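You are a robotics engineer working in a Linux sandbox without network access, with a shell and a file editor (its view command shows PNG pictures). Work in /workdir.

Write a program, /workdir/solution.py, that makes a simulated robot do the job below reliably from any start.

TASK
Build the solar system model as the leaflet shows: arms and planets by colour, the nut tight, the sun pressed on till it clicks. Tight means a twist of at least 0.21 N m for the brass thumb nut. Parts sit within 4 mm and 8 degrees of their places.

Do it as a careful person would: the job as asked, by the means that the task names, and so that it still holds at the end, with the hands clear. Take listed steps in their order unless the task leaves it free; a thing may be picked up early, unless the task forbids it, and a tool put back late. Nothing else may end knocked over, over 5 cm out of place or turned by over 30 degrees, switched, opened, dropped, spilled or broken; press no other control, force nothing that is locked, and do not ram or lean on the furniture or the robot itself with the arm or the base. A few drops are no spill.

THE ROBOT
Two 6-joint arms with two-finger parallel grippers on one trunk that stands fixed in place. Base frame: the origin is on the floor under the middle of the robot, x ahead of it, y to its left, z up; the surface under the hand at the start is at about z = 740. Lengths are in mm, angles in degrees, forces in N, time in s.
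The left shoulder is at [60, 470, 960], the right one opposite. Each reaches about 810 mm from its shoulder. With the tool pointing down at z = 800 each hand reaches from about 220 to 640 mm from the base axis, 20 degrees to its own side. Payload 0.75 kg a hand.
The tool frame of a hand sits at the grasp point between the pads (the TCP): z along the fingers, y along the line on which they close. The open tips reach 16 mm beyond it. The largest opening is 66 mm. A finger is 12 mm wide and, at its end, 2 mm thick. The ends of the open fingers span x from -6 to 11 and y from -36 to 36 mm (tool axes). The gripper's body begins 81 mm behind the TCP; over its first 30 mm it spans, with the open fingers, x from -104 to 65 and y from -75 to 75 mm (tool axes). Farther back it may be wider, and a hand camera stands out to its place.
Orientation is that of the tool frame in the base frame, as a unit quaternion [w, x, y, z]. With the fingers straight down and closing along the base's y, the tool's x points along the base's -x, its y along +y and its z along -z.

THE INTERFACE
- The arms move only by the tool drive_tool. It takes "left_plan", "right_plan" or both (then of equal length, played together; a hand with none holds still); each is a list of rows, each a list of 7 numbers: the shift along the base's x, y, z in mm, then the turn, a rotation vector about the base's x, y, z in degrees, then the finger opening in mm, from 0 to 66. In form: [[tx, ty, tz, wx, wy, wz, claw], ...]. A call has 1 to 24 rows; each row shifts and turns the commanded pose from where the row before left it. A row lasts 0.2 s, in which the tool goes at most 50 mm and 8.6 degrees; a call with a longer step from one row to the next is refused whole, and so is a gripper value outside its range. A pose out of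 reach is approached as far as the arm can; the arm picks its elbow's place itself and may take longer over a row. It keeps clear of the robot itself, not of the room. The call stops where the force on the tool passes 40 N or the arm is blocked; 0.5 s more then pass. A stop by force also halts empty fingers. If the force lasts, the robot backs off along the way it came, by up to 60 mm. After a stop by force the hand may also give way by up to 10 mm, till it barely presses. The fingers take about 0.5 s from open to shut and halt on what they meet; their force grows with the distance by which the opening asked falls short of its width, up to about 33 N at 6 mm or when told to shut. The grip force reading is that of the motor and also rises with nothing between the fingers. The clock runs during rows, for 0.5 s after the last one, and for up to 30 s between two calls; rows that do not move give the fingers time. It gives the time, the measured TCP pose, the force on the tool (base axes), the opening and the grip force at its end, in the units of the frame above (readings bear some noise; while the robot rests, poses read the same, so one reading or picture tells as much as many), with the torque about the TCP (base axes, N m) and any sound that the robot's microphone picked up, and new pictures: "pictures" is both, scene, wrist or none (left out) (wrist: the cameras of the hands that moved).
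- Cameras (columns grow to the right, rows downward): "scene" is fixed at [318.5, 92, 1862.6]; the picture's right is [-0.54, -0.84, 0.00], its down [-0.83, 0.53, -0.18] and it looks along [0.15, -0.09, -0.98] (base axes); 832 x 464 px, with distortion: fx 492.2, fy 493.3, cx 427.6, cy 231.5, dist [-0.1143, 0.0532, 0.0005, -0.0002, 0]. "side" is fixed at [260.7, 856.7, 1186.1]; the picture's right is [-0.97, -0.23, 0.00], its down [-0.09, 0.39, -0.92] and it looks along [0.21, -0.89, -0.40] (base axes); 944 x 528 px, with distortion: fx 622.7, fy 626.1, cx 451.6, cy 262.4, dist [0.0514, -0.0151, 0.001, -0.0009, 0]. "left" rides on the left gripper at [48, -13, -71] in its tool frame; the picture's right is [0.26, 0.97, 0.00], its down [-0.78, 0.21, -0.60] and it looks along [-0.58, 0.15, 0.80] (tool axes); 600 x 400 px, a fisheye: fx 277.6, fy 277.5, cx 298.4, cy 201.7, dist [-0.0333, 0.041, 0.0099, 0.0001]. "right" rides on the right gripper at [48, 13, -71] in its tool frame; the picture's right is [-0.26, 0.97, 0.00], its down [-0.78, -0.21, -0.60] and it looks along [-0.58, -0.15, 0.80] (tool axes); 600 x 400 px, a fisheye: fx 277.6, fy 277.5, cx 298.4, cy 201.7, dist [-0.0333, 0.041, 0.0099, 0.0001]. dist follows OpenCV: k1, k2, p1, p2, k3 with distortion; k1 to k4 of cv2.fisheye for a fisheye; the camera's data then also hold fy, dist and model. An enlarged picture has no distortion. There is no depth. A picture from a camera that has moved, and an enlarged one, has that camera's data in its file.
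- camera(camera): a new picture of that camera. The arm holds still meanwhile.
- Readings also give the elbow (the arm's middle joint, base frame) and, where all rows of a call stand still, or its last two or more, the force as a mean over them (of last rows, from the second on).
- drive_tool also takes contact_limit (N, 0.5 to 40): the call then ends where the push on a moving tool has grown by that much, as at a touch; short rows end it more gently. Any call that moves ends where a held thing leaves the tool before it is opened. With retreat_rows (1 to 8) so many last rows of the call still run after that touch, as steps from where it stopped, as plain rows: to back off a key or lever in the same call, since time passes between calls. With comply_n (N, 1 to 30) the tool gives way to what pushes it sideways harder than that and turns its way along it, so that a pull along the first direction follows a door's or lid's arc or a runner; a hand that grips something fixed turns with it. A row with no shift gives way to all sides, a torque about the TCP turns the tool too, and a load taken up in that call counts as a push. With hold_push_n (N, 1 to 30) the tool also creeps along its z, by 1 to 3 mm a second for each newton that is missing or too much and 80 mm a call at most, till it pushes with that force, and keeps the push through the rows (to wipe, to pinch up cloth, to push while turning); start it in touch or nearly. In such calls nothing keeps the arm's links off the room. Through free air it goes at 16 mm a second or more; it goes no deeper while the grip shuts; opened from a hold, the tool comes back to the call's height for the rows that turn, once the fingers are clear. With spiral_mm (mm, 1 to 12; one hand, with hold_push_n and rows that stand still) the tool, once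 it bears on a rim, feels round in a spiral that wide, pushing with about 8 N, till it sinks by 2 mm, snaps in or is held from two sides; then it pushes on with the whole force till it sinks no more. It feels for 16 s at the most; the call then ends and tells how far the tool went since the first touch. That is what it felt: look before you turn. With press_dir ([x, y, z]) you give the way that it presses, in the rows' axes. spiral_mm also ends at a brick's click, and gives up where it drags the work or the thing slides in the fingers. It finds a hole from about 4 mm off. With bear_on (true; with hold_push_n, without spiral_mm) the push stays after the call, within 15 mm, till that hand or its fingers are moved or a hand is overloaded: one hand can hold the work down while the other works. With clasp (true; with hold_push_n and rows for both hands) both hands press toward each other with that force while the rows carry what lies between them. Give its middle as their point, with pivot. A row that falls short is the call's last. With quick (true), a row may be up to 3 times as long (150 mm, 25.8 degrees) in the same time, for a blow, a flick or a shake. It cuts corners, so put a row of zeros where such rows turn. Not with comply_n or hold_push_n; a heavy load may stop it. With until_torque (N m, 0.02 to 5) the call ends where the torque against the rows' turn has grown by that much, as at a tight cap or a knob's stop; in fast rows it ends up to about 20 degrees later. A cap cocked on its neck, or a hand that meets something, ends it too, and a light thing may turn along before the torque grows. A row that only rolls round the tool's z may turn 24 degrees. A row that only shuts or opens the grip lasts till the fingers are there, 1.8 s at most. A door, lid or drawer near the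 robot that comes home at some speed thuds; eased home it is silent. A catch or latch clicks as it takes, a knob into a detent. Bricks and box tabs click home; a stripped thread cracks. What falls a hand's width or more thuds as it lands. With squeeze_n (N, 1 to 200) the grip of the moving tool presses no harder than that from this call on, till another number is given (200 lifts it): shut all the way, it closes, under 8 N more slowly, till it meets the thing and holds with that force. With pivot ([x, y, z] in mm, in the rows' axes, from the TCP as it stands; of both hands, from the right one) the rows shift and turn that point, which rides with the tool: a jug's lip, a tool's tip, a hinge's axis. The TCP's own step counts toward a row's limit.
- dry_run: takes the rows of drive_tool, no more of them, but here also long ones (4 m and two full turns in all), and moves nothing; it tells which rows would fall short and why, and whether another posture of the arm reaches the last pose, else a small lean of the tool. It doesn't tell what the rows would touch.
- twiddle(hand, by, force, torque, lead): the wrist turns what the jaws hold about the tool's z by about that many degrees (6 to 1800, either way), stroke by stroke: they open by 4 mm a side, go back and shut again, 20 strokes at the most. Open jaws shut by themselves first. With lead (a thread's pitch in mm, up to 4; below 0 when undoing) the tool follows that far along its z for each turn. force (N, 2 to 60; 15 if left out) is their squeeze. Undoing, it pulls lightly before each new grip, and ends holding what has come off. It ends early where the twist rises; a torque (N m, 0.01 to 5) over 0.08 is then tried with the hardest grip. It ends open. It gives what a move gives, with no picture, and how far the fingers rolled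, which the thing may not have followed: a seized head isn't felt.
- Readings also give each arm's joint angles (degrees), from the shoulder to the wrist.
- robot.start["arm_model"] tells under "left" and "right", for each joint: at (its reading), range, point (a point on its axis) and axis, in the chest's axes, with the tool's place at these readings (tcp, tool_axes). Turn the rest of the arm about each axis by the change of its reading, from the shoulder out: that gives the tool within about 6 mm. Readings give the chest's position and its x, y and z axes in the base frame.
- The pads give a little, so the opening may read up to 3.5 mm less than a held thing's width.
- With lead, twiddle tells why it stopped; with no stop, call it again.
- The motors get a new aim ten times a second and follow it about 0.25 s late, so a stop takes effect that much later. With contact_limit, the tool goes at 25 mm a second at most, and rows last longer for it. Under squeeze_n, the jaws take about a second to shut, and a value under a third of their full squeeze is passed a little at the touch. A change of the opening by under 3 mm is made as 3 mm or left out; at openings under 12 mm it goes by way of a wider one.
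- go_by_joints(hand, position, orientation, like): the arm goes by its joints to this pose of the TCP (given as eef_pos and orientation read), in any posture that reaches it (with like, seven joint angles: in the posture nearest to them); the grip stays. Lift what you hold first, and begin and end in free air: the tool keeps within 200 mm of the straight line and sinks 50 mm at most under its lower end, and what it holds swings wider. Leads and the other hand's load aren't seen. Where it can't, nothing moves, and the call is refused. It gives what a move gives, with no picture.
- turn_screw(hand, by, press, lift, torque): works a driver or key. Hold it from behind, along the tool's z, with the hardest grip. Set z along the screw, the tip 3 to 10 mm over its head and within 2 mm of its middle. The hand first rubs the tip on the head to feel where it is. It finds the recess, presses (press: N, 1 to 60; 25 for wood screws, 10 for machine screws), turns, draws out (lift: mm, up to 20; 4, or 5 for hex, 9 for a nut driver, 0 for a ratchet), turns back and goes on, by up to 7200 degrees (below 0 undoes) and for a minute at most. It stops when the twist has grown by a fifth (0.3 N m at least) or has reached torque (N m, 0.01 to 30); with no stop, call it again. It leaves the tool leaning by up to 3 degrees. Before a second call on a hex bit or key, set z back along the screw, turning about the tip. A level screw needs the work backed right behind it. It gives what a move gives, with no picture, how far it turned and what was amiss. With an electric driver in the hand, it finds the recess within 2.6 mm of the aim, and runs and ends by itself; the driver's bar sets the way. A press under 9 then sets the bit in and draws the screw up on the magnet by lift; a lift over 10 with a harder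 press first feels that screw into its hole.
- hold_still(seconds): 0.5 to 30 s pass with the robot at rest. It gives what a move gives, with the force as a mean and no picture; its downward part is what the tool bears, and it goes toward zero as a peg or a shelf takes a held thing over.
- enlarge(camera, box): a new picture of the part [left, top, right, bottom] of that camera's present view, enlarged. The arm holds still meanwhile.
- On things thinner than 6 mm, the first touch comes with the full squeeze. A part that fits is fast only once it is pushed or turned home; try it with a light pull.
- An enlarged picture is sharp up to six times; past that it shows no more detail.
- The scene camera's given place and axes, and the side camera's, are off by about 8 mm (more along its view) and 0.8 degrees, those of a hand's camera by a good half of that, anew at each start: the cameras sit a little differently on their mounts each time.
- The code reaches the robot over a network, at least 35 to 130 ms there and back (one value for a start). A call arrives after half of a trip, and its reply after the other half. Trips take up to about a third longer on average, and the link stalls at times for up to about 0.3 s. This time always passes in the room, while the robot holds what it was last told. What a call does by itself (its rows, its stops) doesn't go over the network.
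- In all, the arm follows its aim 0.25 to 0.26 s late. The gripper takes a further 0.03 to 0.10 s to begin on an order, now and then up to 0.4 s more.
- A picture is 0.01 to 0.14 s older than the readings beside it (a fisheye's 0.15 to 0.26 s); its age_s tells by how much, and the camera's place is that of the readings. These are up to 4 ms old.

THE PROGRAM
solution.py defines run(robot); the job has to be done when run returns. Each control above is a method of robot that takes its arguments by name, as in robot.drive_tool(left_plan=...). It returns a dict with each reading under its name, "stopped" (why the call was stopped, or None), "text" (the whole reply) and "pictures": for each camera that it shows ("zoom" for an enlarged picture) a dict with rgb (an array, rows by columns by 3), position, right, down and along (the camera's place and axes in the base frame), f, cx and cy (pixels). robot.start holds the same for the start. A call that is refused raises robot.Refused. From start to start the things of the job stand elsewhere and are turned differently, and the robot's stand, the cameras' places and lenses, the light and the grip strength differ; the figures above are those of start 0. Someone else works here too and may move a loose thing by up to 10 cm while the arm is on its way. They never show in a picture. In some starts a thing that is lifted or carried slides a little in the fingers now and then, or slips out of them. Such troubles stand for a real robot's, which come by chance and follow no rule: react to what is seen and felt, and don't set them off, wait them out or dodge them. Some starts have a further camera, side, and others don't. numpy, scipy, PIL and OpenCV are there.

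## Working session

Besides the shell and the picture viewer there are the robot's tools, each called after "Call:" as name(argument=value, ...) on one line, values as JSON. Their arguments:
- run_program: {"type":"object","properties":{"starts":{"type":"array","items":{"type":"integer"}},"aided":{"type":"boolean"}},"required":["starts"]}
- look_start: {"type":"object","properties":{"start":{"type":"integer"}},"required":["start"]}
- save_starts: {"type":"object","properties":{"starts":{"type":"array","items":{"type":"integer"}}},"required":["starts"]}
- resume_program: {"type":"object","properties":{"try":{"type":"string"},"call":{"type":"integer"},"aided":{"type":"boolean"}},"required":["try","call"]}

Start 0 reads:
time: 0.0
left_eef_pos: [331.5, 121.9, 1029.0]
left_orientation: [-0.004, 0.002, 1.0, 0.007]
left_contact_force: [-0.5, 0.3, -0.7]
left_ft_torque: [-0.05, 0.0, 0.03]
left_finger_gap: 66.0
left_gripper_force: 0.0
left_joint angles: [52.0, 17.0, 0.0, 73.2, 0.0, 90.8, 51.8]
left_elbow: [149.0, 355.9, 1229.8]
right_eef_pos: [313.0, -163.9, 1090.1]
right_orientation: [-0.003, -0.002, 1.0, -0.006]
right_contact_force: [-0.6, 0.5, -0.8]
right_ft_torque: [-0.05, 0.02, -0.03]
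right_finger_gap: 66.0
right_gripper_force: 0.0
right_joint angles: [50.5, 8.4, 0.0, 73.6, -0.1, 98.8, 50.2]
right_elbow: [124.9, -391.1, 1248.1]
chest position: [-0.1, 0.1, 959.9]
chest axes: [[1.0, -0.0004, 0.0], [0.0004, 1.0, 0.0], [0.0, 0.0, 1.0]]
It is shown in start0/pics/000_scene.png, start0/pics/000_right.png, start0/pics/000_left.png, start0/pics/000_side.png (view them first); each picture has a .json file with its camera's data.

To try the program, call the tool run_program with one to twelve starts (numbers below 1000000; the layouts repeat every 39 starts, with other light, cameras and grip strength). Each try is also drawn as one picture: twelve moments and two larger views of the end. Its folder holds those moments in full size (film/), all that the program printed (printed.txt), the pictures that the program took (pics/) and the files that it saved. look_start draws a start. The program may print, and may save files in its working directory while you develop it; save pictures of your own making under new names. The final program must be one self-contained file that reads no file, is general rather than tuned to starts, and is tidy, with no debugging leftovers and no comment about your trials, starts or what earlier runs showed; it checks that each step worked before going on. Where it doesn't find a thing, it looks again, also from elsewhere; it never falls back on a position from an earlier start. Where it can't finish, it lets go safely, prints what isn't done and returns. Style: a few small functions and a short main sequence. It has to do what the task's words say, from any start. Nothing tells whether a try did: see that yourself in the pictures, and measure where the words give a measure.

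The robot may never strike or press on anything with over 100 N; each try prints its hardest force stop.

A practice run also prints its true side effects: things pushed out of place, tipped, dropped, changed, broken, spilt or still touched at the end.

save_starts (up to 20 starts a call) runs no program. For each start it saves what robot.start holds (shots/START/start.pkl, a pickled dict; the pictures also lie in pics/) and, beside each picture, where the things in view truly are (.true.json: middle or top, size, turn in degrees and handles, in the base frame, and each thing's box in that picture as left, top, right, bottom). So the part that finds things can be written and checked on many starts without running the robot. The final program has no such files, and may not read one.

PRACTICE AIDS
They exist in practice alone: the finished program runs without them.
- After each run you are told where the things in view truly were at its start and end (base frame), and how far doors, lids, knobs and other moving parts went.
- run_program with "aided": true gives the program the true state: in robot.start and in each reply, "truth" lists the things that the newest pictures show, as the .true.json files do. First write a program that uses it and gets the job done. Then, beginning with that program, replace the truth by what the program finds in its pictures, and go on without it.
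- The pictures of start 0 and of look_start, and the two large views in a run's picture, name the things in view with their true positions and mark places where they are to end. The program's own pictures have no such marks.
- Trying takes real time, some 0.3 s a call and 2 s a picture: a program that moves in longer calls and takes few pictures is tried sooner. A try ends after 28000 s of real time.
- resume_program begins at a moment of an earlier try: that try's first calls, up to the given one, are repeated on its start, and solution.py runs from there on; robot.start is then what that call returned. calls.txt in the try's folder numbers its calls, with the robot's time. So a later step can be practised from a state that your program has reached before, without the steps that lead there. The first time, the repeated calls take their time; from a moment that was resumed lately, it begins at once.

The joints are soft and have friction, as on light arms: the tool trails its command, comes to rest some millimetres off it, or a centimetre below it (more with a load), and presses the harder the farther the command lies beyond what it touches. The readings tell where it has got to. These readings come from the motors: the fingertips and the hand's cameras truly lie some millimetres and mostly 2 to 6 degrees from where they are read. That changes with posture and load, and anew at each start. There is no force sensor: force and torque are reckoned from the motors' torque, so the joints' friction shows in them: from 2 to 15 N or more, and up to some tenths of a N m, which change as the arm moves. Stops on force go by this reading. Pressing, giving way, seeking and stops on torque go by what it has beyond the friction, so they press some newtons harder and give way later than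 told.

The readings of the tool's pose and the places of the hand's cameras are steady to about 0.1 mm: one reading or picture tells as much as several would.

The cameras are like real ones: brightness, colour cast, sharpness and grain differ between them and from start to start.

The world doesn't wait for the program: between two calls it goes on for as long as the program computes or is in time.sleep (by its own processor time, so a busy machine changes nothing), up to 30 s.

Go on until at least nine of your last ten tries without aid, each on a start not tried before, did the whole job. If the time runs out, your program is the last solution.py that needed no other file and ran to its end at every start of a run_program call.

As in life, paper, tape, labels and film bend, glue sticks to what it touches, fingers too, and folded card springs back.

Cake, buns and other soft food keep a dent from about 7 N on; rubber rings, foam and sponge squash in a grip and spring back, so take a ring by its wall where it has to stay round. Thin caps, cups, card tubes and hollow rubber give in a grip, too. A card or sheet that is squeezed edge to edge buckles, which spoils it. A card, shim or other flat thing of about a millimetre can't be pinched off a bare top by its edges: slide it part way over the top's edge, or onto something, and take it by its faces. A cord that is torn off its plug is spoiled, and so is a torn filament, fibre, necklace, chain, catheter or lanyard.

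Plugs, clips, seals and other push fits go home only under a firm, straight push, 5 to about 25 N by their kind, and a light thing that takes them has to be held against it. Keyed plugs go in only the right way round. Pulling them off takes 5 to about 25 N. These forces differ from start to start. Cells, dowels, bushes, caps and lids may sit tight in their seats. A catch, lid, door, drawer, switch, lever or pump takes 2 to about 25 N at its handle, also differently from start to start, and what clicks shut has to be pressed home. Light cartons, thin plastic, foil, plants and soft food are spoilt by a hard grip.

```bash
cd /workdir && ls -laR . | head -50 && cat start0/pics/*.json && nproc && free -g && python3 -c "import cv2, scipy, numpy; print(cv2.__version__, scipy.__version__, numpy.__version__)"
```

```text
.:
total 16
drwxr-xr-x  4 agent agent 4096 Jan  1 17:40 .
drwxr-xr-x 22 root  root  4096 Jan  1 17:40 ..
drwxr-xr-x  2 agent agent 4096 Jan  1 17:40 pics
drwxr-xr-x  3 agent agent 4096 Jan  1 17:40 start0

./pics:
total 8
drwxr-xr-x 2 agent agent 4096 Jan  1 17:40 .
drwxr-xr-x 4 agent agent 4096 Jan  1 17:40 ..

./start0:
total 12
drwxr-xr-x 3 agent agent 4096 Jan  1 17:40 .
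drwxr-xr-x 4 agent agent 4096 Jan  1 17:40 ..
drwxr-xr-x 2 agent agent 4096 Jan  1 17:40 pics

./start0/pics:
total 1924
drwxr-xr-x 2 agent agent   4096 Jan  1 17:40 .
drwxr-xr-x 3 agent agent   4096 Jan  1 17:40 ..
-rw-r--r-- 1 agent agent    269 Jan  1  1970 000_left.json
-rw-r--r-- 1 agent agent 355019 Jan  1  1970 000_left.png
-rw-r--r-- 1 agent agent    272 Jan  1  1970 000_right.json
-rw-r--r-- 1 agent agent 339622 Jan  1  1970 000_right.png
-rw-r--r-- 1 agent agent    275 Jan  1  1970 000_scene.json
-rw-r--r-- 1 agent agent 594470 Jan  1  1970 000_scene.png
-rw-r--r-- 1 agent agent    275 Jan  1  1970 000_side.json
-rw-r--r-- 1 agent agent 647387 Jan  1  1970 000_side.png
{"position": [283.8, 108.0, 1099.9], "right": [-0.2519, 0.9676, 0.0169], "down": [0.7825, 0.1933, 0.5919], "along": [0.5695, 0.1623, -0.8058], "f": 277.6, "cx": 298.4, "cy": 201.7, "fy": 277.5, "dist": [-0.0333, 0.041, 0.0099, 0.0001], "model": "fisheye", "age_s": 0.2}{"position": [265.7, -150.7, 1161.2], "right": [0.254, 0.9671, -0.0127], "down": [0.7807, -0.1973, 0.593], "along": [0.5711, -0.1605, -0.8051], "f": 277.6, "cx": 298.4, "cy": 201.7, "fy": 277.5, "dist": [-0.0333, 0.041, 0.0099, 0.0001], "model": "fisheye", "age_s": 0.183}{"position": [318.5, 92.0, 1862.6], "right": [-0.5358, -0.8444, 0.0], "down": [-0.8312, 0.5274, -0.1759], "along": [0.1485, -0.0942, -0.9844], "f": 492.2, "cx": 427.6, "cy": 231.5, "fy": 493.3, "dist": [-0.1143, 0.0532, 0.0005, -0.0002, 0], "model": "radial", "age_s": 0.023}{"position": [260.7, 856.7, 1186.1], "right": [-0.9723, -0.2339, 0.0], "down": [-0.0937, 0.3895, -0.9162], "along": [0.2143, -0.8908, -0.4006], "f": 622.7, "cx": 451.6, "cy": 262.4, "fy": 626.1, "dist": [0.0514, -0.0151, 0.001, -0.0009, 0], "model": "radial", "age_s": 0.045}2
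               total        used        free      shared  buff/cache   available
Mem:               3           0           3           0           0           3
Swap:              0           0           0
4.12.0 1.16.1 2.3.5
```

View /workdir/start0/pics/000_scene.png

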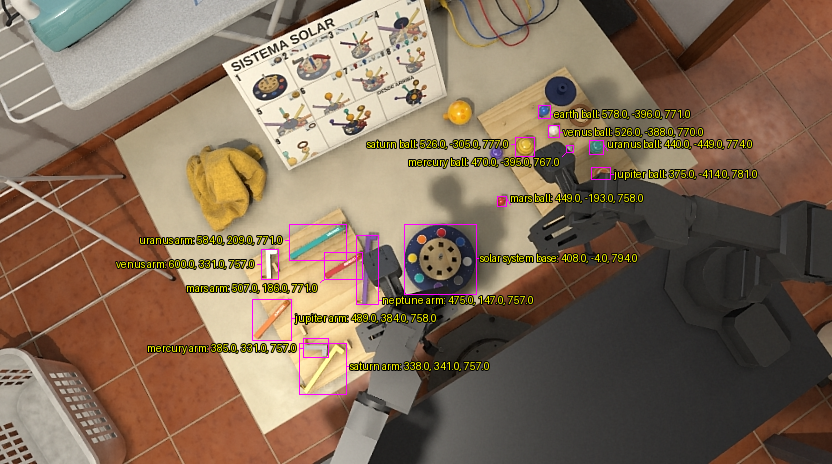

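View /workdir/start0/pics/000_right.png

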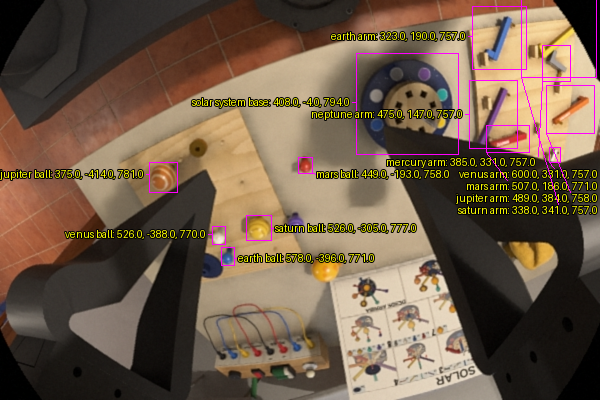

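View /workdir/start0/pics/000_left.png

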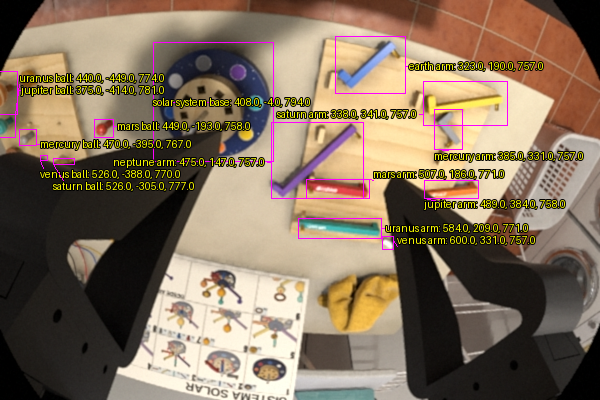

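View /workdir/start0/pics/000_side.png

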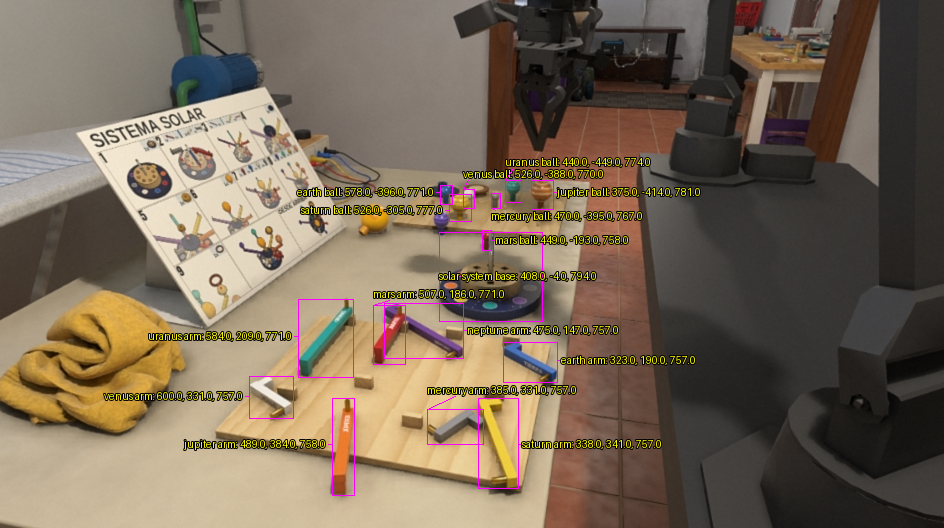

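Call:
save_starts(starts=[0,1,2,3,4,5,6,7,8,9,10,11,12,13,14,15,16,17,18,19])

```text
shots/0: start.pkl, pics/000_scene.true.json, pics/000_right.true.json, pics/000_left.true.json, pics/000_side.true.json
shots/1: start.pkl, pics/000_scene.true.json, pics/000_right.true.json, pics/000_left.true.json, pics/000_side.true.json
shots/2: start.pkl, pics/000_scene.true.json, pics/000_right.true.json, pics/000_left.true.json, pics/000_side.true.json
shots/3: start.pkl, pics/000_scene.true.json, pics/000_right.true.json, pics/000_left.true.json, pics/000_side.true.json
shots/4: start.pkl, pics/000_scene.true.json, pics/000_right.true.json, pics/000_left.true.json, pics/000_side.true.json
shots/5: start.pkl, pics/000_scene.true.json, pics/000_right.true.json, pics/000_left.true.json, pics/000_side.true.json
shots/6: start.pkl, pics/000_scene.true.json, pics/000_right.true.json, pics/000_left.true.json, pics/000_side.true.json
shots/7: start.pkl, pics/000_scene.true.json, pics/000_right.true.json, pics/000_left.true.json, pics/000_side.true.json
shots/8: start.pkl, pics/000_scene.true.json, pics/000_right.true.json, pics/000_left.true.json, pics/000_side.true.json
shots/9: start.pkl, pics/000_scene.true.json, pics/000_right.true.json, pics/000_left.true.json, pics/000_side.true.json
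shots/10: start.pkl, pics/000_scene.true.json, pics/000_right.true.json, pics/000_left.true.json, pics/000_side.true.json
shots/11: start.pkl, pics/000_scene.true.json, pics/000_right.true.json, pics/000_left.true.json, pics/000_side.true.json
shots/12: start.pkl, pics/000_scene.true.json, pics/000_right.true.json, pics/000_left.true.json, pics/000_side.true.json
shots/13: start.pkl, pics/000_scene.true.json, pics/000_right.true.json, pics/000_left.true.json, pics/000_side.true.json
shots/14: start.pkl, pics/000_scene.true.json, pics/000_right.true.json, pics/000_left.true.json, pics/000_side.true.json
shots/15: start.pkl, pics/000_scene.true.json, pics/000_right.true.json, pics/000_left.true.json, pics/000_side.true.json
shots/16: start.pkl, pics/000_scene.true.json, pics/000_right.true.json, pics/000_left.true.json, pics/000_side.true.json
shots/17: start.pkl, pics/000_scene.true.json, pics/000_right.true.json, pics/000_left.true.json, pics/000_side.true.json
shots/18: start.pkl, pics/000_scene.true.json, pics/000_right.true.json, pics/000_left.true.json, pics/000_side.true.json
shots/19: start.pkl, pics/000_scene.true.json, pics/000_right.true.json, pics/000_left.true.json, pics/000_side.true.json
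```

Call:
save_starts(starts=[20,21,22,23,24,25,26,27,28,29,30,31,32,33,34,35,36,37,38])

```text
shots/20: start.pkl, pics/000_scene.true.json, pics/000_right.true.json, pics/000_left.true.json, pics/000_side.true.json
shots/21: start.pkl, pics/000_scene.true.json, pics/000_right.true.json, pics/000_left.true.json, pics/000_side.true.json
shots/22: start.pkl, pics/000_scene.true.json, pics/000_right.true.json, pics/000_left.true.json, pics/000_side.true.json
shots/23: start.pkl, pics/000_scene.true.json, pics/000_right.true.json, pics/000_left.true.json, pics/000_side.true.json
shots/24: start.pkl, pics/000_scene.true.json, pics/000_right.true.json, pics/000_left.true.json, pics/000_side.true.json
shots/25: start.pkl, pics/000_scene.true.json, pics/000_right.true.json, pics/000_left.true.json, pics/000_side.true.json
shots/26: start.pkl, pics/000_scene.true.json, pics/000_right.true.json, pics/000_left.true.json, pics/000_side.true.json
shots/27: start.pkl, pics/000_scene.true.json, pics/000_right.true.json, pics/000_left.true.json, pics/000_side.true.json
shots/28: start.pkl, pics/000_scene.true.json, pics/000_right.true.json, pics/000_left.true.json, pics/000_side.true.json
shots/29: start.pkl, pics/000_scene.true.json, pics/000_right.true.json, pics/000_left.true.json, pics/000_side.true.json
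shots/30: start.pkl, pics/000_scene.true.json, pics/000_right.true.json, pics/000_left.true.json, pics/000_side.true.json
shots/31: start.pkl, pics/000_scene.true.json, pics/000_right.true.json, pics/000_left.true.json, pics/000_side.true.json
shots/32: start.pkl, pics/000_scene.true.json, pics/000_right.true.json, pics/000_left.true.json, pics/000_side.true.json
shots/33: start.pkl, pics/000_scene.true.json, pics/000_right.true.json, pics/000_left.true.json, pics/000_side.true.json
shots/34: start.pkl, pics/000_scene.true.json, pics/000_right.true.json, pics/000_left.true.json, pics/000_side.true.json
shots/35: start.pkl, pics/000_scene.true.json, pics/000_right.true.json, pics/000_left.true.json, pics/000_side.true.json
shots/36: start.pkl, pics/000_scene.true.json, pics/000_right.true.json, pics/000_left.true.json, pics/000_side.true.json
shots/37: start.pkl, pics/000_scene.true.json, pics/000_right.true.json, pics/000_left.true.json, pics/000_side.true.json
shots/38: start.pkl, pics/000_scene.true.json, pics/000_right.true.json, pics/000_left.true.json, pics/000_side.true.json
```

```bash
cd /workdir && ls shots/0 shots/0/pics; cat shots/0/pics/000_scene.true.json; echo; cat shots/0/pics/000_side.true.json; python3 -c "
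import pickle
s=pickle.load(open('shots/0/start.pkl','rb'))
for k,v in s.items():
    if k=='pictures':
        for c,p in v.items():
            print(c,{a:(b if a!='rgb' else b.shape) for a,b in p.items()})
    else: print(k,v)
"
```

```text
shots/0:
pics
start.pkl

shots/0/pics:
000_left.json
000_left.png
000_left.true.json
000_right.json
000_right.png
000_right.true.json
000_scene.json
000_scene.png
000_scene.true.json
000_side.json
000_side.png
000_side.true.json
{"time_s": 0.0, "things": [{"name": "solar system base", "centre": [408.0, -4.0, 794.0], "size": [160.0, 160.0, 108.0], "yaw": -12.0, "tilt": 0, "foot_top_z": [740.0, 848.0], "box": [404, 224, 476, 294]}, {"name": "mercury arm", "centre": [385.0, 331.0, 757.0], "size": [53.0, 12.0, 40.0], "yaw": 60.0, "tilt": 90, "foot_top_z": [751.0, 763.0], "box": [303, 338, 328, 357]}, {"name": "venus arm", "centre": [600.0, 331.0, 757.0], "size": [66.0, 12.0, 40.0], "yaw": 154.0, "tilt": 90, "foot_top_z": [751.0, 763.0], "box": [261, 249, 278, 279]}, {"name": "earth arm", "centre": [323.0, 190.0, 757.0], "size": [79.0, 12.0, 40.0], "yaw": 147.0, "tilt": 90, "foot_top_z": [751.0, 763.0]}, {"name": "mars arm", "centre": [507.0, 186.0, 771.0], "size": [92.0, 12.0, 40.0], "yaw": -91.0, "tilt": 0, "foot_top_z": [751.0, 790.0], "box": [324, 252, 362, 279]}, {"name": "jupiter arm", "centre": [489.0, 384.0, 758.0], "size": [107.0, 12.0, 40.0], "yaw": -72.0, "tilt": 3, "foot_top_z": [736.0, 780.0], "box": [252, 299, 291, 340]}, {"name": "saturn arm", "centre": [338.0, 341.0, 757.0], "size": [123.0, 12.0, 40.0], "yaw": 114.0, "tilt": 90, "foot_top_z": [751.0, 763.0], "box": [299, 343, 346, 394]}, {"name": "uranus arm", "centre": [584.0, 209.0, 771.0], "size": [139.0, 12.0, 40.0], "yaw": -91.0, "tilt": 0, "foot_top_z": [751.0, 790.0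], "box": [289, 224, 346, 260]}, {"name": "neptune arm", "centre": [475.0, 147.0, 757.0], "size": [155.0, 12.0, 40.0], "yaw": 147.0, "tilt": 90, "foot_top_z": [751.0, 763.0], "box": [356, 235, 378, 304]}, {"name": "mercury ball", "centre": [470.0, -395.0, 767.0], "size": [18.0, 18.0, 33.0], "yaw": 96.0, "tilt": 0, "foot_top_z": [751.0, 784.0], "box": [566, 145, 573, 152]}, {"name": "venus ball", "centre": [526.0, -388.0, 770.0], "size": [24.0, 24.0, 39.0], "yaw": -40.0, "tilt": 0, "foot_top_z": [751.0, 790.0], "box": [548, 125, 559, 137]}, {"name": "earth ball", "centre": [578.0, -396.0, 771.0], "size": [25.0, 25.0, 40.0], "yaw": 106.0, "tilt": 0, "foot_top_z": [751.0, 791.0], "box": [538, 105, 550, 118]}, {"name": "mars ball", "centre": [449.0, -193.0, 758.0], "size": [21.0, 21.0, 36.0], "yaw": 93.0, "tilt": 0, "foot_top_z": [740.0, 776.0], "box": [497, 196, 506, 206]}, {"name": "jupiter ball", "centre": [375.0, -414.0, 781.0], "size": [46.0, 46.0, 61.0], "yaw": 78.0, "tilt": 0, "foot_top_z": [751.0, 812.0], "box": [591, 167, 610, 179]}, {"name": "saturn ball", "centre": [526.0, -305.0, 777.0], "size": [44.0, 44.0, 53.0], "yaw": 160.0, "tilt": 0, "foot_top_z": [751.0, 804.0], "box": [515, 137, 534, 156]}, {"name": "uranus ball", "centre": [440.0, -449.0, 774.0], "size": [32.0, 32.0, 47.0], "yaw": -6.0, "tilt": 0, "foot_top_z": [751.0, 798.0], "box": [589, 140, 603, 154]}]}
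{"time_s": 0.0, "things": [{"name": "solar system base", "centre": [408.0, -4.0, 794.0], "size": [160.0, 160.0, 108.0], "yaw": -12.0, "tilt": 0, "foot_top_z": [740.0, 848.0], "box": [439, 232, 542, 321]}, {"name": "mercury arm", "centre": [385.0, 331.0, 757.0], "size": [53.0, 12.0, 40.0], "yaw": 60.0, "tilt": 90, "foot_top_z": [751.0, 763.0], "box": [427, 409, 483, 444]}, {"name": "venus arm", "centre": [600.0, 331.0, 757.0], "size": [66.0, 12.0, 40.0], "yaw": 154.0, "tilt": 90, "foot_top_z": [751.0, 763.0], "box": [249, 376, 293, 418]}, {"name": "earth arm", "centre": [323.0, 190.0, 757.0], "size": [79.0, 12.0, 40.0], "yaw": 147.0, "tilt": 90, "foot_top_z": [751.0, 763.0], "box": [503, 342, 557, 382]}, {"name": "mars arm", "centre": [507.0, 186.0, 771.0], "size": [92.0, 12.0, 40.0], "yaw": -91.0, "tilt": 0, "foot_top_z": [751.0, 790.0], "box": [373, 305, 405, 364]}, {"name": "jupiter arm", "centre": [489.0, 384.0, 758.0], "size": [107.0, 12.0, 40.0], "yaw": -72.0, "tilt": 3, "foot_top_z": [736.0, 780.0], "box": [332, 398, 354, 495]}, {"name": "saturn arm", "centre": [338.0, 341.0, 757.0], "size": [123.0, 12.0, 40.0], "yaw": 114.0, "tilt": 90, "foot_top_z": [751.0, 763.0], "box": [478, 398, 518, 488]}, {"name": "uranus arm", "centre": [584.0, 209.0, 771.0], "size": [139.0, 12.0, 40.0], "yaw": -91.0, "tilt": 0, "foot_top_z": [751.0, 790.0], "box": [298, 299, 353, 377]}, {"name": "neptune arm", "centre": [475.0, 147.0, 757.0], "size": [155.0, 12.0, 40.0], "yaw": 147.0, "tilt": 90, "foot_top_z": [751.0, 763.0], "box": [384, 303, 463, 358]}, {"name": "mercury ball", "centre": [470.0, -395.0, 767.0], "size": [18.0, 18.0, 33.0], "yaw": 96.0, "tilt": 0, "foot_top_z": [751.0, 784.0], "box": [491, 193, 500, 208]}, {"name": "venus ball", "centre": [526.0, -388.0, 770.0], "size": [24.0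, 24.0, 39.0], "yaw": -40.0, "tilt": 0, "foot_top_z": [751.0, 790.0], "box": [463, 189, 474, 208]}, {"name": "earth ball", "centre": [578.0, -396.0, 771.0], "size": [25.0, 25.0, 40.0], "yaw": 106.0, "tilt": 0, "foot_top_z": [751.0, 791.0], "box": [440, 185, 452, 204]}, {"name": "mars ball", "centre": [449.0, -193.0, 758.0], "size": [21.0, 21.0, 36.0], "yaw": 93.0, "tilt": 0, "foot_top_z": [740.0, 776.0], "box": [482, 230, 491, 250]}, {"name": "jupiter ball", "centre": [375.0, -414.0, 781.0], "size": [46.0, 46.0, 61.0], "yaw": 78.0, "tilt": 0, "foot_top_z": [751.0, 812.0], "box": [531, 180, 553, 209]}, {"name": "saturn ball", "centre": [526.0, -305.0, 777.0], "size": [44.0, 44.0, 53.0], "yaw": 160.0, "tilt": 0, "foot_top_z": [751.0, 804.0], "box": [449, 194, 471, 221]}, {"name": "uranus ball", "centre": [440.0, -449.0, 774.0], "size": [32.0, 32.0, 47.0], "yaw": -6.0, "tilt": 0, "foot_top_z": [751.0, 798.0], "box": [505, 180, 521, 202]}]}stopped None
text time: 0.0
left_eef_pos: [331.5, 121.9, 1029.0]
left_orientation: [-0.004, 0.002, 1.0, 0.007]
left_contact_force: [-0.5, 0.3, -0.7]
left_ft_torque: [-0.05, 0.0, 0.03]
left_finger_gap: 66.0
left_gripper_force: 0.0
left_joint angles: [52.0, 17.0, 0.0, 73.2, 0.0, 90.8, 51.8]
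left_elbow: [149.0, 355.9, 1229.8]
right_eef_pos: [313.0, -163.9, 1090.1]
right_orientation: [-0.003, -0.002, 1.0, -0.006]
right_contact_force: [-0.6, 0.5, -0.8]
right_ft_torque: [-0.05, 0.02, -0.03]
right_finger_gap: 66.0
right_gripper_force: 0.0
right_joint angles: [50.5, 8.4, 0.0, 73.6, -0.1, 98.8, 50.2]
right_elbow: [124.9, -391.1, 1248.1]
chest position: [-0.1, 0.1, 959.9]
chest axes: [[1.0, -0.0004, 0.0], [0.0004, 1.0, 0.0], [0.0, 0.0, 1.0]]
time 0.0
left_eef_pos [331.5, 121.9, 1029.0]
left_orientation [-0.004, 0.002, 1.0, 0.007]
left_contact_force [-0.5, 0.3, -0.7]
left_ft_torque [-0.05, 0.0, 0.03]
left_finger_gap 66.0
left_gripper_force 0.0
left_joint angles [52.0, 17.0, 0.0, 73.2, 0.0, 90.8, 51.8]
left_elbow [149.0, 355.9, 1229.8]
right_eef_pos [313.0, -163.9, 1090.1]
right_orientation [-0.003, -0.002, 1.0, -0.006]
right_contact_force [-0.6, 0.5, -0.8]
right_ft_torque [-0.05, 0.02, -0.03]
right_finger_gap 66.0
right_gripper_force 0.0
right_joint angles [50.5, 8.4, 0.0, 73.6, -0.1, 98.8, 50.2]
right_elbow [124.9, -391.1, 1248.1]
chest position [-0.1, 0.1, 959.9]
chest axes [[1.0, -0.0004, 0.0], [0.0004, 1.0, 0.0], [0.0, 0.0, 1.0]]
scene {'position': array([ 318.5,   92. , 1862.6]), 'right': array([-0.5358, -0.8444,  0.    ]), 'down': array([-0.8312,  0.5274, -0.1759]), 'along': array([ 0.1485, -0.0942, -0.9844]), 'f': 492.2, 'cx': 427.6, 'cy': 231.5, 'fy': 493.3, 'dist': array([-0.1143,  0.0532,  0.0005, -0.0002,  0.    ]), 'model': 'radial', 'age_s': 0.023, 'rgb': (464, 832, 3)}
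right {'position': array([ 265.7, -150.7, 1161.2]), 'right': array([ 0.254 ,  0.9671, -0.0127]), 'down': array([ 0.7807, -0.1973,  0.593 ]), 'along': array([ 0.5711, -0.1605, -0.8051]), 'f': 277.6, 'cx': 298.4, 'cy': 201.7, 'fy': 277.5, 'dist': array([-0.0333,  0.041 ,  0.0099,  0.0001]), 'model': 'fisheye', 'age_s': 0.183, 'rgb': (400, 600, 3)}
left {'position': array([ 283.8,  108. , 1099.9]), 'right': array([-0.2519,  0.9676,  0.0169]), 'down': array([0.7825, 0.1933, 0.5919]), 'along': array([ 0.5695,  0.1623, -0.8058]), 'f': 277.6, 'cx': 298.4, 'cy': 201.7, 'fy': 277.5, 'dist': array([-0.0333,  0.041 ,  0.0099,  0.0001]), 'model': 'fisheye', 'age_s': 0.2, 'rgb': (400, 600, 3)}
side {'position': array([ 260.7,  856.7, 1186.1]), 'right': array([-0.9723, -0.2339,  0.    ]), 'down': array([-0.0937,  0.3895, -0.9162]), 'along': array([ 0.2143, -0.8908, -0.4006]), 'f': 622.7, 'cx': 451.6, 'cy': 262.4, 'fy': 626.1, 'dist': array([ 0.0514, -0.0151,  0.001 , -0.0009,  0.    ]), 'model': 'radial', 'age_s': 0.045, 'rgb': (528, 944, 3)}
arm_model {'left': {'at': [52.04, 16.98, 0.0, 73.17, -0.01, 90.81, 51.82], 'range': [[-175.0, 175.0], [-104.0, 70.0], [0.0, 0.0], [2.0, 178.0], [-175.0, 175.0], [-105.0, 126.0], [-175.0, 175.0]], 'point': [[60.0, 470.0, -48.0], [60.0, 470.0, 0.0], [60.0, 470.0, 0.0], [148.9, 356.0, 269.5], [271.9, 198.3, 269.0], [333.4, 119.4, 268.7], [332.4, 120.8, 164.0]], 'axis': [[0.0, 0.0, -1.0], [0.7885, 0.615, 0.0], [0.0, 0.0, 0.0], [0.7885, 0.615, 0.0], [-0.615, 0.7885, 0.0027], [0.7885, 0.615, 0.0002], [0.0101, -0.0134, 0.9999]], 'slides': [False, False, False, False, False, False, False], 'tcp': [331.5, 122.1, 69.0], 'tool_axes': [[-1.0, 0.0031, 0.0094], [0.0032, 0.9999, 0.0134], [-0.0093, 0.0134, -0.9999]]}, 'right': {'at': [50.49, 8.44, 0.0, 73.59, -0.11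, 98.81, 50.24], 'range': [[-175.0, 175.0], [-104.0, 70.0], [0.0, 0.0], [2.0, 178.0], [-175.0, 175.0], [-105.0, 126.0], [-175.0, 175.0]], 'point': [[60.0, -470.0, -48.1], [60.0, -470.0, 0.0], [60.0, -470.0, 0.0], [125.5, -390.6, 288.0], [251.5, -237.8, 315.7], [314.6, -161.4, 329.6], [313.7, -162.7, 224.8]], 'axis': [[0.0, 0.0, 1.0], [-0.7715, 0.6363, 0.0], [0.0, 0.0, 0.0], [-0.7715, 0.6363, 0.0], [0.6301, 0.764, 0.1385], [-0.7713, 0.6365, -0.0019], [-0.008, -0.0127, -0.9999]], 'slides': [False, False, False, False, False, False, False], 'tcp': [313.0, -163.9, 129.8], 'tool_axes': [[-1.0, -0.0031, 0.0072], [-0.0032, 0.9999, -0.0126], [-0.0072, -0.0126, -0.9999]]}}
```

```bash
cd /workdir && mkdir -p tmp && python3 -c "
import cv2, numpy as np
ims=[cv2.imread(f'shots/{i}/pics/000_scene.png') for i in range(39)]
print(set(i.shape for i in ims))
for k in range(0,39,6):
    t=[cv2.resize(i,(832,464)) for i in ims[k:k+6]]
    while len(t)<6: t.append(np.zeros_like(t[0]))
    for j,x in enumerate(t): cv2.putText(x,str(k+j),(5,25),0,1,(0,255,0),2)
    cv2.imwrite(f'tmp/sc{k}.png',np.vstack([np.hstack(t[r*2:r*2+2]) for r in range(3)]))
"
```

```text
{(464, 832, 3)}
```

View /workdir/tmp/sc0.png

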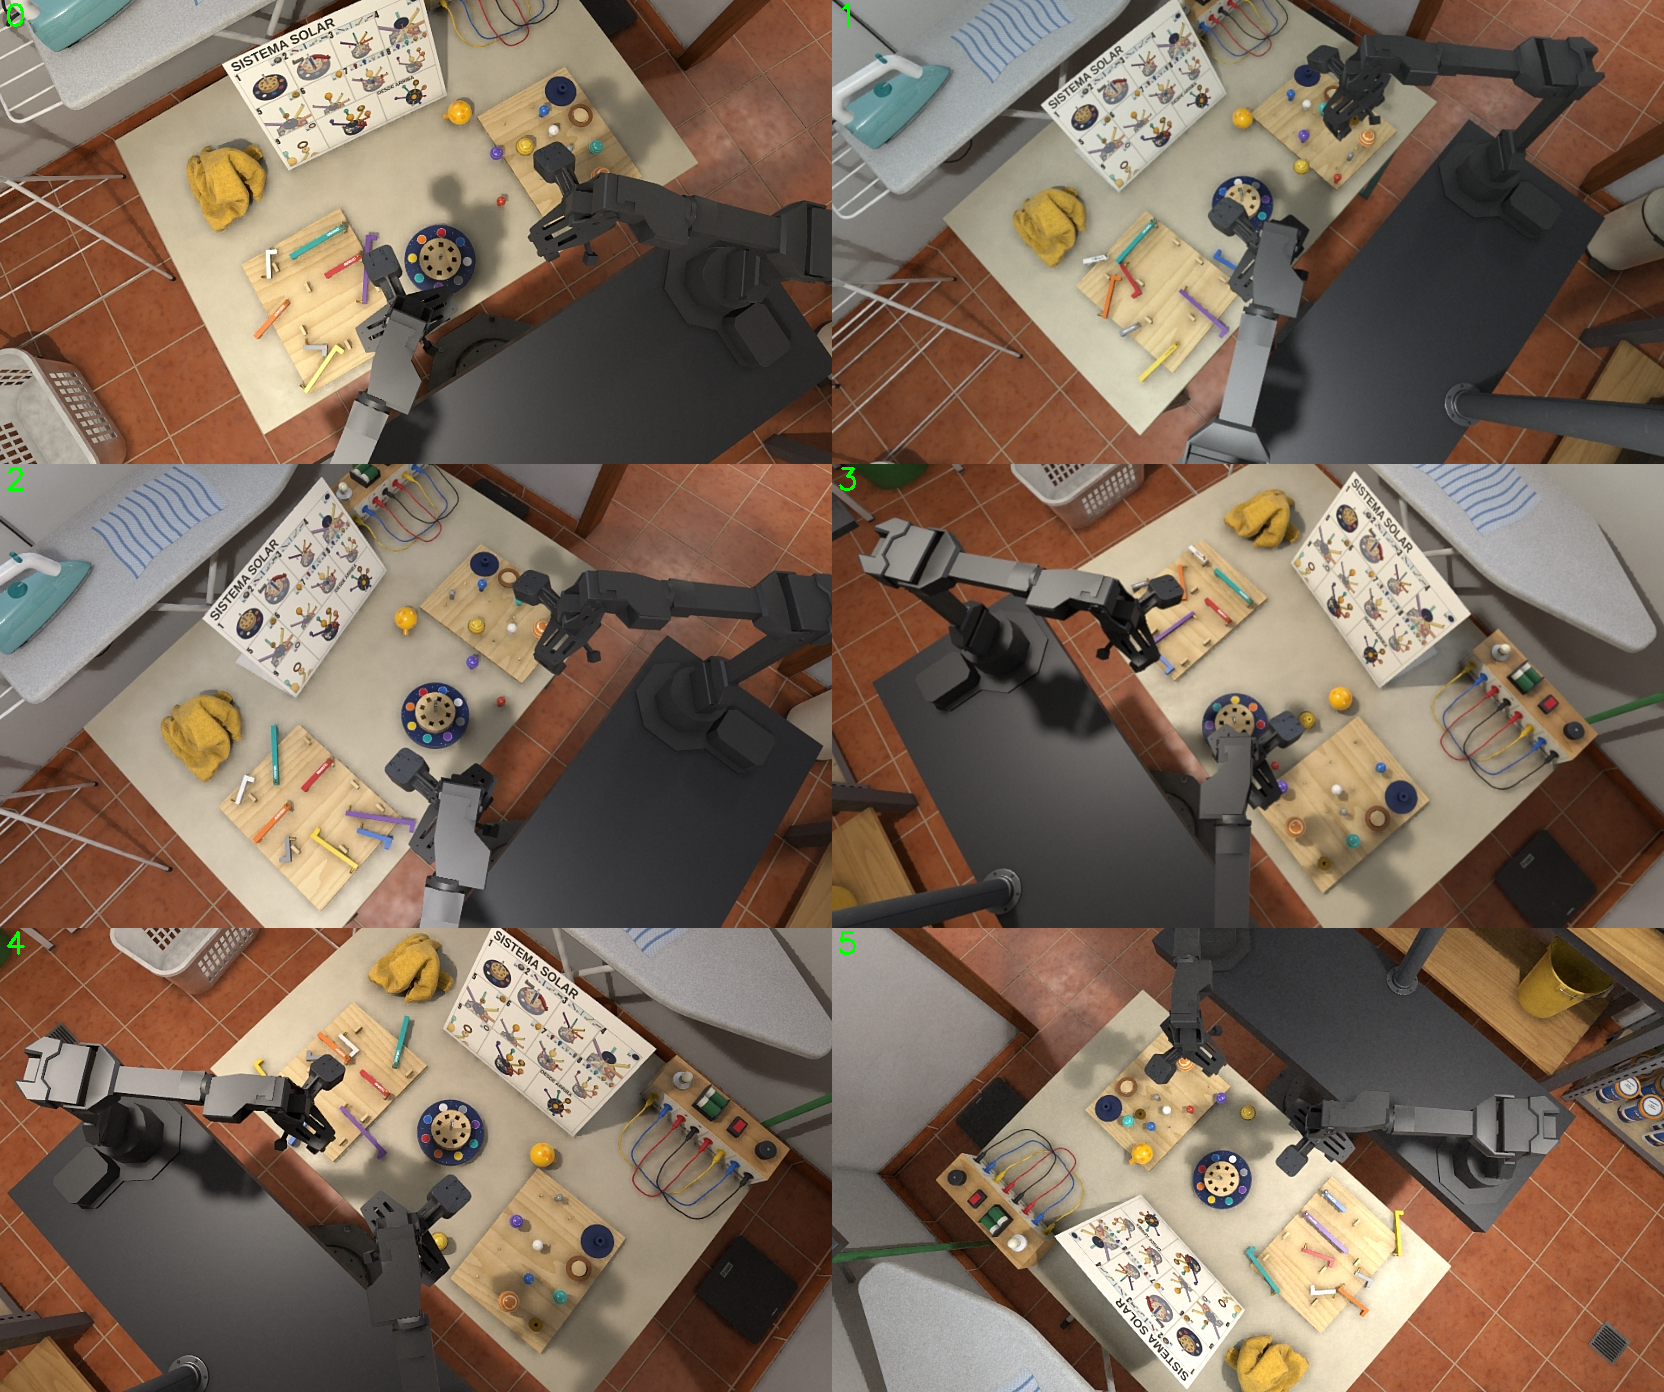

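```bash
cd /workdir && cat > solution.py <<'EOF'
import numpy as np, cv2, pickle
def save(r,name):
    for c,p in r['pictures'].items():
        cv2.imwrite(f'z_{name}_{c}.png',p['rgb'][...,::-1])
        print(name,c,{a:(b if a!='rgb' else b.shape) for a,b in p.items()})
def run(robot):
    print(robot.start.get('truth'))
    print([a for a in dir(robot) if not a.startswith('_')])
    r=robot.enlarge(camera='scene',box=[215,0,455,175]); save(r,'leaf'); print(r['text'])
    r=robot.enlarge(camera='scene',box=[220,20,340,110]); save(r,'leaf1')
    r=robot.enlarge(camera='scene',box=[320,0,440,90]); save(r,'leaf2')
    r=robot.enlarge(camera='scene',box=[240,80,360,170]); save(r,'leaf3')
    r=robot.enlarge(camera='scene',box=[330,50,450,140]); save(r,'leaf4')
    r=robot.enlarge(camera='side',box=[425,220,555,330]); save(r,'base')
    r=robot.enlarge(camera='side',box=[350,165,570,255]); save(r,'balls')
    r=robot.enlarge(camera='side',box=[230,290,570,500]); save(r,'arms')
    r=robot.enlarge(camera='scene',box=[395,215,485,300]); save(r,'basetop')
    r=robot.enlarge(camera='scene',box=[440,65,640,215]); save(r,'ballstop')
    r=robot.enlarge(camera='right',box=[110,110,350,290]); save(r,'ballsr')
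    print(r['text'])
EOF
```

```text
(no output)
```

Call:
run_program(starts=[0], aided=true)

```text
start 0: the program ran to its end; ended at 1 s after 11 calls; force stops 0; side effects: none; picture: runs/003_start0/film.png
truly, at the start (base frame, mm): solar system base middle [408.0, -4.0, 794.0], turned -12.0 degrees; mercury arm middle [385.0, 331.0, 757.0], turned 60.0 degrees; venus arm middle [600.0, 331.0, 757.0], turned 154.0 degrees; earth arm middle [323.0, 190.0, 757.0], turned 147.0 degrees; mars arm middle [507.0, 186.0, 771.0], turned -91.0 degrees; jupiter arm middle [489.0, 384.0, 758.0], turned -72.0 degrees; saturn arm middle [338.0, 341.0, 757.0], turned 114.0 degrees; uranus arm middle [584.0, 209.0, 771.0], turned -91.0 degrees; neptune arm middle [475.0, 147.0, 757.0], turned 147.0 degrees; mercury ball middle [470.0, -395.0, 767.0], turned 96.0 degrees; venus ball middle [526.0, -388.0, 770.0], turned -40.0 degrees; earth ball middle [578.0, -396.0, 771.0], turned 106.0 degrees; mars ball middle [449.0, -193.0, 758.0], turned 93.0 degrees; jupiter ball middle [375.0, -414.0, 781.0], turned 78.0 degrees; saturn ball middle [526.0, -305.0, 777.0], turned 160.0 degrees; uranus ball middle [440.0, -449.0, 774.0], turned -6.0 degrees
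truly, at the end (base frame, mm): solar system base middle [408.0, -4.0, 794.0], turned -12.0 degrees; mercury arm middle [385.0, 331.0, 757.0], turned 60.0 degrees; venus arm middle [600.0, 331.0, 757.0], turned 154.0 degrees; earth arm middle [323.0, 190.0, 757.0], turned 147.0 degrees; mars arm middle [507.0, 186.0, 771.0], turned -91.0 degrees; jupiter arm middle [489.0, 384.0, 758.0], turned -72.0 degrees; saturn arm middle [338.0, 341.0, 757.0], turned 114.0 degrees; uranus arm middle [584.0, 209.0, 771.0], turned -91.0 degrees; neptune arm middle [475.0, 147.0, 757.0], turned 147.0 degrees; mercury ball middle [470.0, -395.0, 767.0], turned 96.0 degrees; venus ball middle [526.0, -388.0, 770.0], turned -40.0 degrees; earth ball middle [578.0, -396.0, 771.0], turned 106.0 degrees; mars ball middle [449.0, -193.0, 758.0], turned 93.0 degrees; jupiter ball middle [375.0, -414.0, 781.0], turned 78.0 degrees; saturn ball middle [526.0, -305.0, 777.0], turned 160.0 degrees; uranus ball middle [440.0, -449.0, 774.0], turned -6.0 degrees
.8, 'age_s': 0.043, 'rgb': (461, 832, 3)}
leaf2 zoom {'position': array([ 318.5,   92. , 1862.6]), 'right': array([-0.5358, -0.8444,  0.    ]), 'down': array([-0.8312,  0.5274, -0.1759]), 'along': array([ 0.1485, -0.0942, -0.9844]), 'f': 2381.2, 'cx': 653.1, 'cy': 1150.4, 'age_s': 0.03, 'rgb': (461, 832, 3)}
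leaf3 zoom {'position': array([ 318.5,   92. , 1862.6]), 'right': array([-0.5358, -0.8444,  0.    ]), 'down': array([-0.8312,  0.5274, -0.1759]), 'along': array([ 0.1485, -0.0942, -0.9844]), 'f': 2423.5, 'cx': 1056.9, 'cy': 764.0, 'age_s': 0.04, 'rgb': (461, 832, 3)}
leaf4 zoom {'position': array([ 318.5,   92. , 1862.6]), 'right': array([-0.5358, -0.8444,  0.    ]), 'down': array([-0.8312,  0.5274, -0.1759]), 'along': array([ 0.1485, -0.0942, -0.9844]), 'f': 2439.5, 'cx': 606.1, 'cy': 915.4, 'age_s': 0.047, 'rgb': (461, 832, 3)}
base zoom {'position': array([ 260.7,  856.7, 1186.1]), 'right': array([-0.9723, -0.2339,  0.    ]), 'down': array([-0.0937,  0.3895, -0.9162]), 'along': array([ 0.2143, -0.8908, -0.4006]), 'f': 2979.2, 'cx': 288.4, 'cy': 201.8, 'age_s': 0.047, 'rgb': (523, 944, 3)}
balls zoom {'position': array([ 260.7,  856.7, 1186.1]), 'right': array([-0.9723, -0.2339,  0.    ]), 'down': array([-0.0937,  0.3895, -0.9162]), 'along': array([ 0.2143, -0.8908, -0.4006]), 'f': 2675.6, 'cx': 435.7, 'cy': 485.1, 'age_s': 0.02, 'rgb': (523, 944, 3)}
arms zoom {'position': array([ 260.7,  856.7, 1186.1]), 'right': array([-0.9723, -0.2339,  0.    ]), 'down': array([-0.0937,  0.3895, -0.9162]), 'along': array([ 0.2143, -0.8908, -0.4006]), 'f': 1572.8, 'cx': 600.5, 'cy': -68.8, 'age_s': 0.041, 'rgb': (523, 944, 3)}
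basetop zoom {'position': array([ 318.5,   92. , 1862.6]), 'right': array([-0.5358, -0.8444,  0.    ]), 'down': array([-0.8312,  0.5274, -0.1759]), 'along': array([ 0.1485, -0.0942, -0.9844]), 'f': 2665.6, 'cx': 348.5, 'cy': 89.1, 'age_s': 0.039, 'rgb': (461, 832, 3)}
ballstop zoom {'position': array([ 318.5,   92. , 1862.6]), 'right': array([-0.5358, -0.8444,  0.    ]), 'down': array([-0.8312,  0.5274, -0.1759]), 'along': array([ 0.1485, -0.0942, -0.9844]), 'f': 1461.5, 'cx': 71.7, 'cy': 509.6, 'age_s': 0.036, 'rgb': (461, 832, 3)}
ballsr zoom {'position': array([ 265.8, -150.6, 1161.3]), 'right': array([ 0.2536,  0.9672, -0.0125]), 'down': array([ 0.7807, -0.1971,  0.593 ]), 'along': array([ 0.5711, -0.1602, -0.8051]), 'f': 573.2, 'cx': 487.3, 'cy': 304.6, 'age_s': 0.183, 'rgb': (600, 600, 3)}
2.06 times; it has an f, cx and cy of its own
```

```bash
cd /workdir && ls runs/003_start0 runs/003_start0/*/ && head -c 3500 runs/003_start0/printed.txt; cat runs/003_start0/calls.txt
```

```text
runs/003_start0:
calls.txt
film
film.png
pics
printed.txt
solution.py
z_arms_zoom.png
z_balls_zoom.png
z_ballsr_zoom.png
z_ballstop_zoom.png
z_base_zoom.png
z_basetop_zoom.png
z_leaf1_zoom.png
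z_leaf2_zoom.png
z_leaf3_zoom.png
z_leaf4_zoom.png
z_leaf_zoom.png

runs/003_start0/film/:
00_0s.png
01_0s.png
02_0s.png
03_0s.png
04_0s.png
05_0s.png
06_1s.png
07_1s.png
08_1s.png
09_1s.png
10_1s.png
11_1s.png

runs/003_start0/pics/:
000_left.json
000_left.png
000_right.json
000_right.png
000_scene.json
000_scene.png
000_side.json
000_side.png
001_zoom.json
001_zoom.png
002_zoom.json
002_zoom.png
003_zoom.json
003_zoom.png
004_zoom.json
004_zoom.png
005_zoom.json
005_zoom.png
006_zoom.json
006_zoom.png
007_zoom.json
007_zoom.png
008_zoom.json
008_zoom.png
009_zoom.json
009_zoom.png
010_zoom.json
010_zoom.png
011_zoom.json
011_zoom.png
[{'name': 'solar system base', 'centre': [408.0, -4.0, 794.0], 'size': [160.0, 160.0, 108.0], 'yaw': -12.0, 'tilt': 0, 'foot_top_z': [740.0, 848.0]}, {'name': 'mercury arm', 'centre': [385.0, 331.0, 757.0], 'size': [53.0, 12.0, 40.0], 'yaw': 60.0, 'tilt': 90, 'foot_top_z': [751.0, 763.0]}, {'name': 'venus arm', 'centre': [600.0, 331.0, 757.0], 'size': [66.0, 12.0, 40.0], 'yaw': 154.0, 'tilt': 90, 'foot_top_z': [751.0, 763.0]}, {'name': 'earth arm', 'centre': [323.0, 190.0, 757.0], 'size': [79.0, 12.0, 40.0], 'yaw': 147.0, 'tilt': 90, 'foot_top_z': [751.0, 763.0]}, {'name': 'mars arm', 'centre': [507.0, 186.0, 771.0], 'size': [92.0, 12.0, 40.0], 'yaw': -91.0, 'tilt': 0, 'foot_top_z': [751.0, 790.0]}, {'name': 'jupiter arm', 'centre': [489.0, 384.0, 758.0], 'size': [107.0, 12.0, 40.0], 'yaw': -72.0, 'tilt': 3, 'foot_top_z': [736.0, 780.0]}, {'name': 'saturn arm', 'centre': [338.0, 341.0, 757.0], 'size': [123.0, 12.0, 40.0], 'yaw': 114.0, 'tilt': 90, 'foot_top_z': [751.0, 763.0]}, {'name': 'uranus arm', 'centre': [584.0, 209.0, 771.0], 'size': [139.0, 12.0, 40.0], 'yaw': -91.0, 'tilt': 0, 'foot_top_z': [751.0, 790.0]}, {'name': 'neptune arm',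 'centre': [475.0, 147.0, 757.0], 'size': [155.0, 12.0, 40.0], 'yaw': 147.0, 'tilt': 90, 'foot_top_z': [751.0, 763.0]}, {'name': 'mercury ball', 'centre': [470.0, -395.0, 767.0], 'size': [18.0, 18.0, 33.0], 'yaw': 96.0, 'tilt': 0, 'foot_top_z': [751.0, 784.0]}, {'name': 'venus ball', 'centre': [526.0, -388.0, 770.0], 'size': [24.0, 24.0, 39.0], 'yaw': -40.0, 'tilt': 0, 'foot_top_z': [751.0, 790.0]}, {'name': 'earth ball', 'centre': [578.0, -396.0, 771.0], 'size': [25.0, 25.0, 40.0], 'yaw': 106.0, 'tilt': 0, 'foot_top_z': [751.0, 791.0]}, {'name': 'mars ball', 'centre': [449.0, -193.0, 758.0], 'size': [21.0, 21.0, 36.0], 'yaw': 93.0, 'tilt': 0, 'foot_top_z': [740.0, 776.0]}, {'name': 'jupiter ball', 'centre': [375.0, -414.0, 781.0], 'size': [46.0, 46.0, 61.0], 'yaw': 78.0, 'tilt': 0, 'foot_top_z': [751.0, 812.0]}, {'name': 'saturn ball', 'centre': [526.0, -305.0, 777.0], 'size': [44.0, 44.0, 53.0], 'yaw': 160.0, 'tilt': 0, 'foot_top_z': [751.0, 804.0]}, {'name': 'uranus ball', 'centre': [440.0, -449.0, 774.0], 'size': [32.0, 32.0, 47.0], 'yaw': -6.0, 'tilt': 0, 'foot_top_z': [751.0, 798.0]}]
['Refused', 'start']
leaf zoom {'position': array([ 318.5,   92. , 1862.6]), 'right': array([-0.5358, -0.8444,  0.    ]), 'down': array([-0.8312,  0.5274, -0.1759]), 'along': array([ 0.1485, -0.0942, -0.9844]), 'f': 1230.8, 'cx': 657.7, 'cy': 602.1, 'age_s': 0.036, 'rgb': (461, 832, 3)}
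2.50 times; it has an f, cx and cy of its own
leaf1 zoom {'position': array([ 318.5,   92. , 1862.6]), 'right': array([-0.5358, -0.8444,  0.    ]), 'down': array([-0.8312,  0.5274, -0.1759]), 'along': array([ 0.1485, -0.0942, -0.9844]), 'f': 2346.6, 'cx': 1140.5, 'cy': 1044.8, 'age_s': 0.043, 'rgb': (461, 832, 3)}
leaf2 zoom {'position': array([ 318.5,   92. , 1862.6]), 'right': array([-0.5358, -0.8444,  0.    ]), 'down': array([-0.8312,  0.5274, -0.1759]), 'along': array([ 0.1485, -0.0942, -0.9844]), 'f': 2381.2, 'cx': 653.1, 'cy': 1150.4, 'age_s': 0.03, 'rgb': (461, 832, 3)}
leaf3 zoom {'position': array([ 318.5,   92. , 1862.6]), 'right': array([-0.5358, -0.8444,  0.    ]), 'down': array([-0.8312,  0.5274, -0.1759]), 'along': array([ 0.1485, -0.0942, -0.9844]), 'f': 2423.5, 'cx': 1056.9, 'cy': 764.0, 'age_s': 0.04, 'rgb': (461, 832, 3)}
leaf4 zoom {'position': array([ 318.5,   92. , 1862.6]), 'right': array([-0.5358, -0.8444,  0. 1 0.1 s enlarge
2 0.2 s enlarge
3 0.3 s enlarge
4 0.5 s enlarge
5 0.6 s enlarge
6 0.7 s enlarge
7 0.8 s enlarge
8 1.0 s enlarge
9 1.1 s enlarge
10 1.2 s enlarge
11 1.3 s enlarge
```

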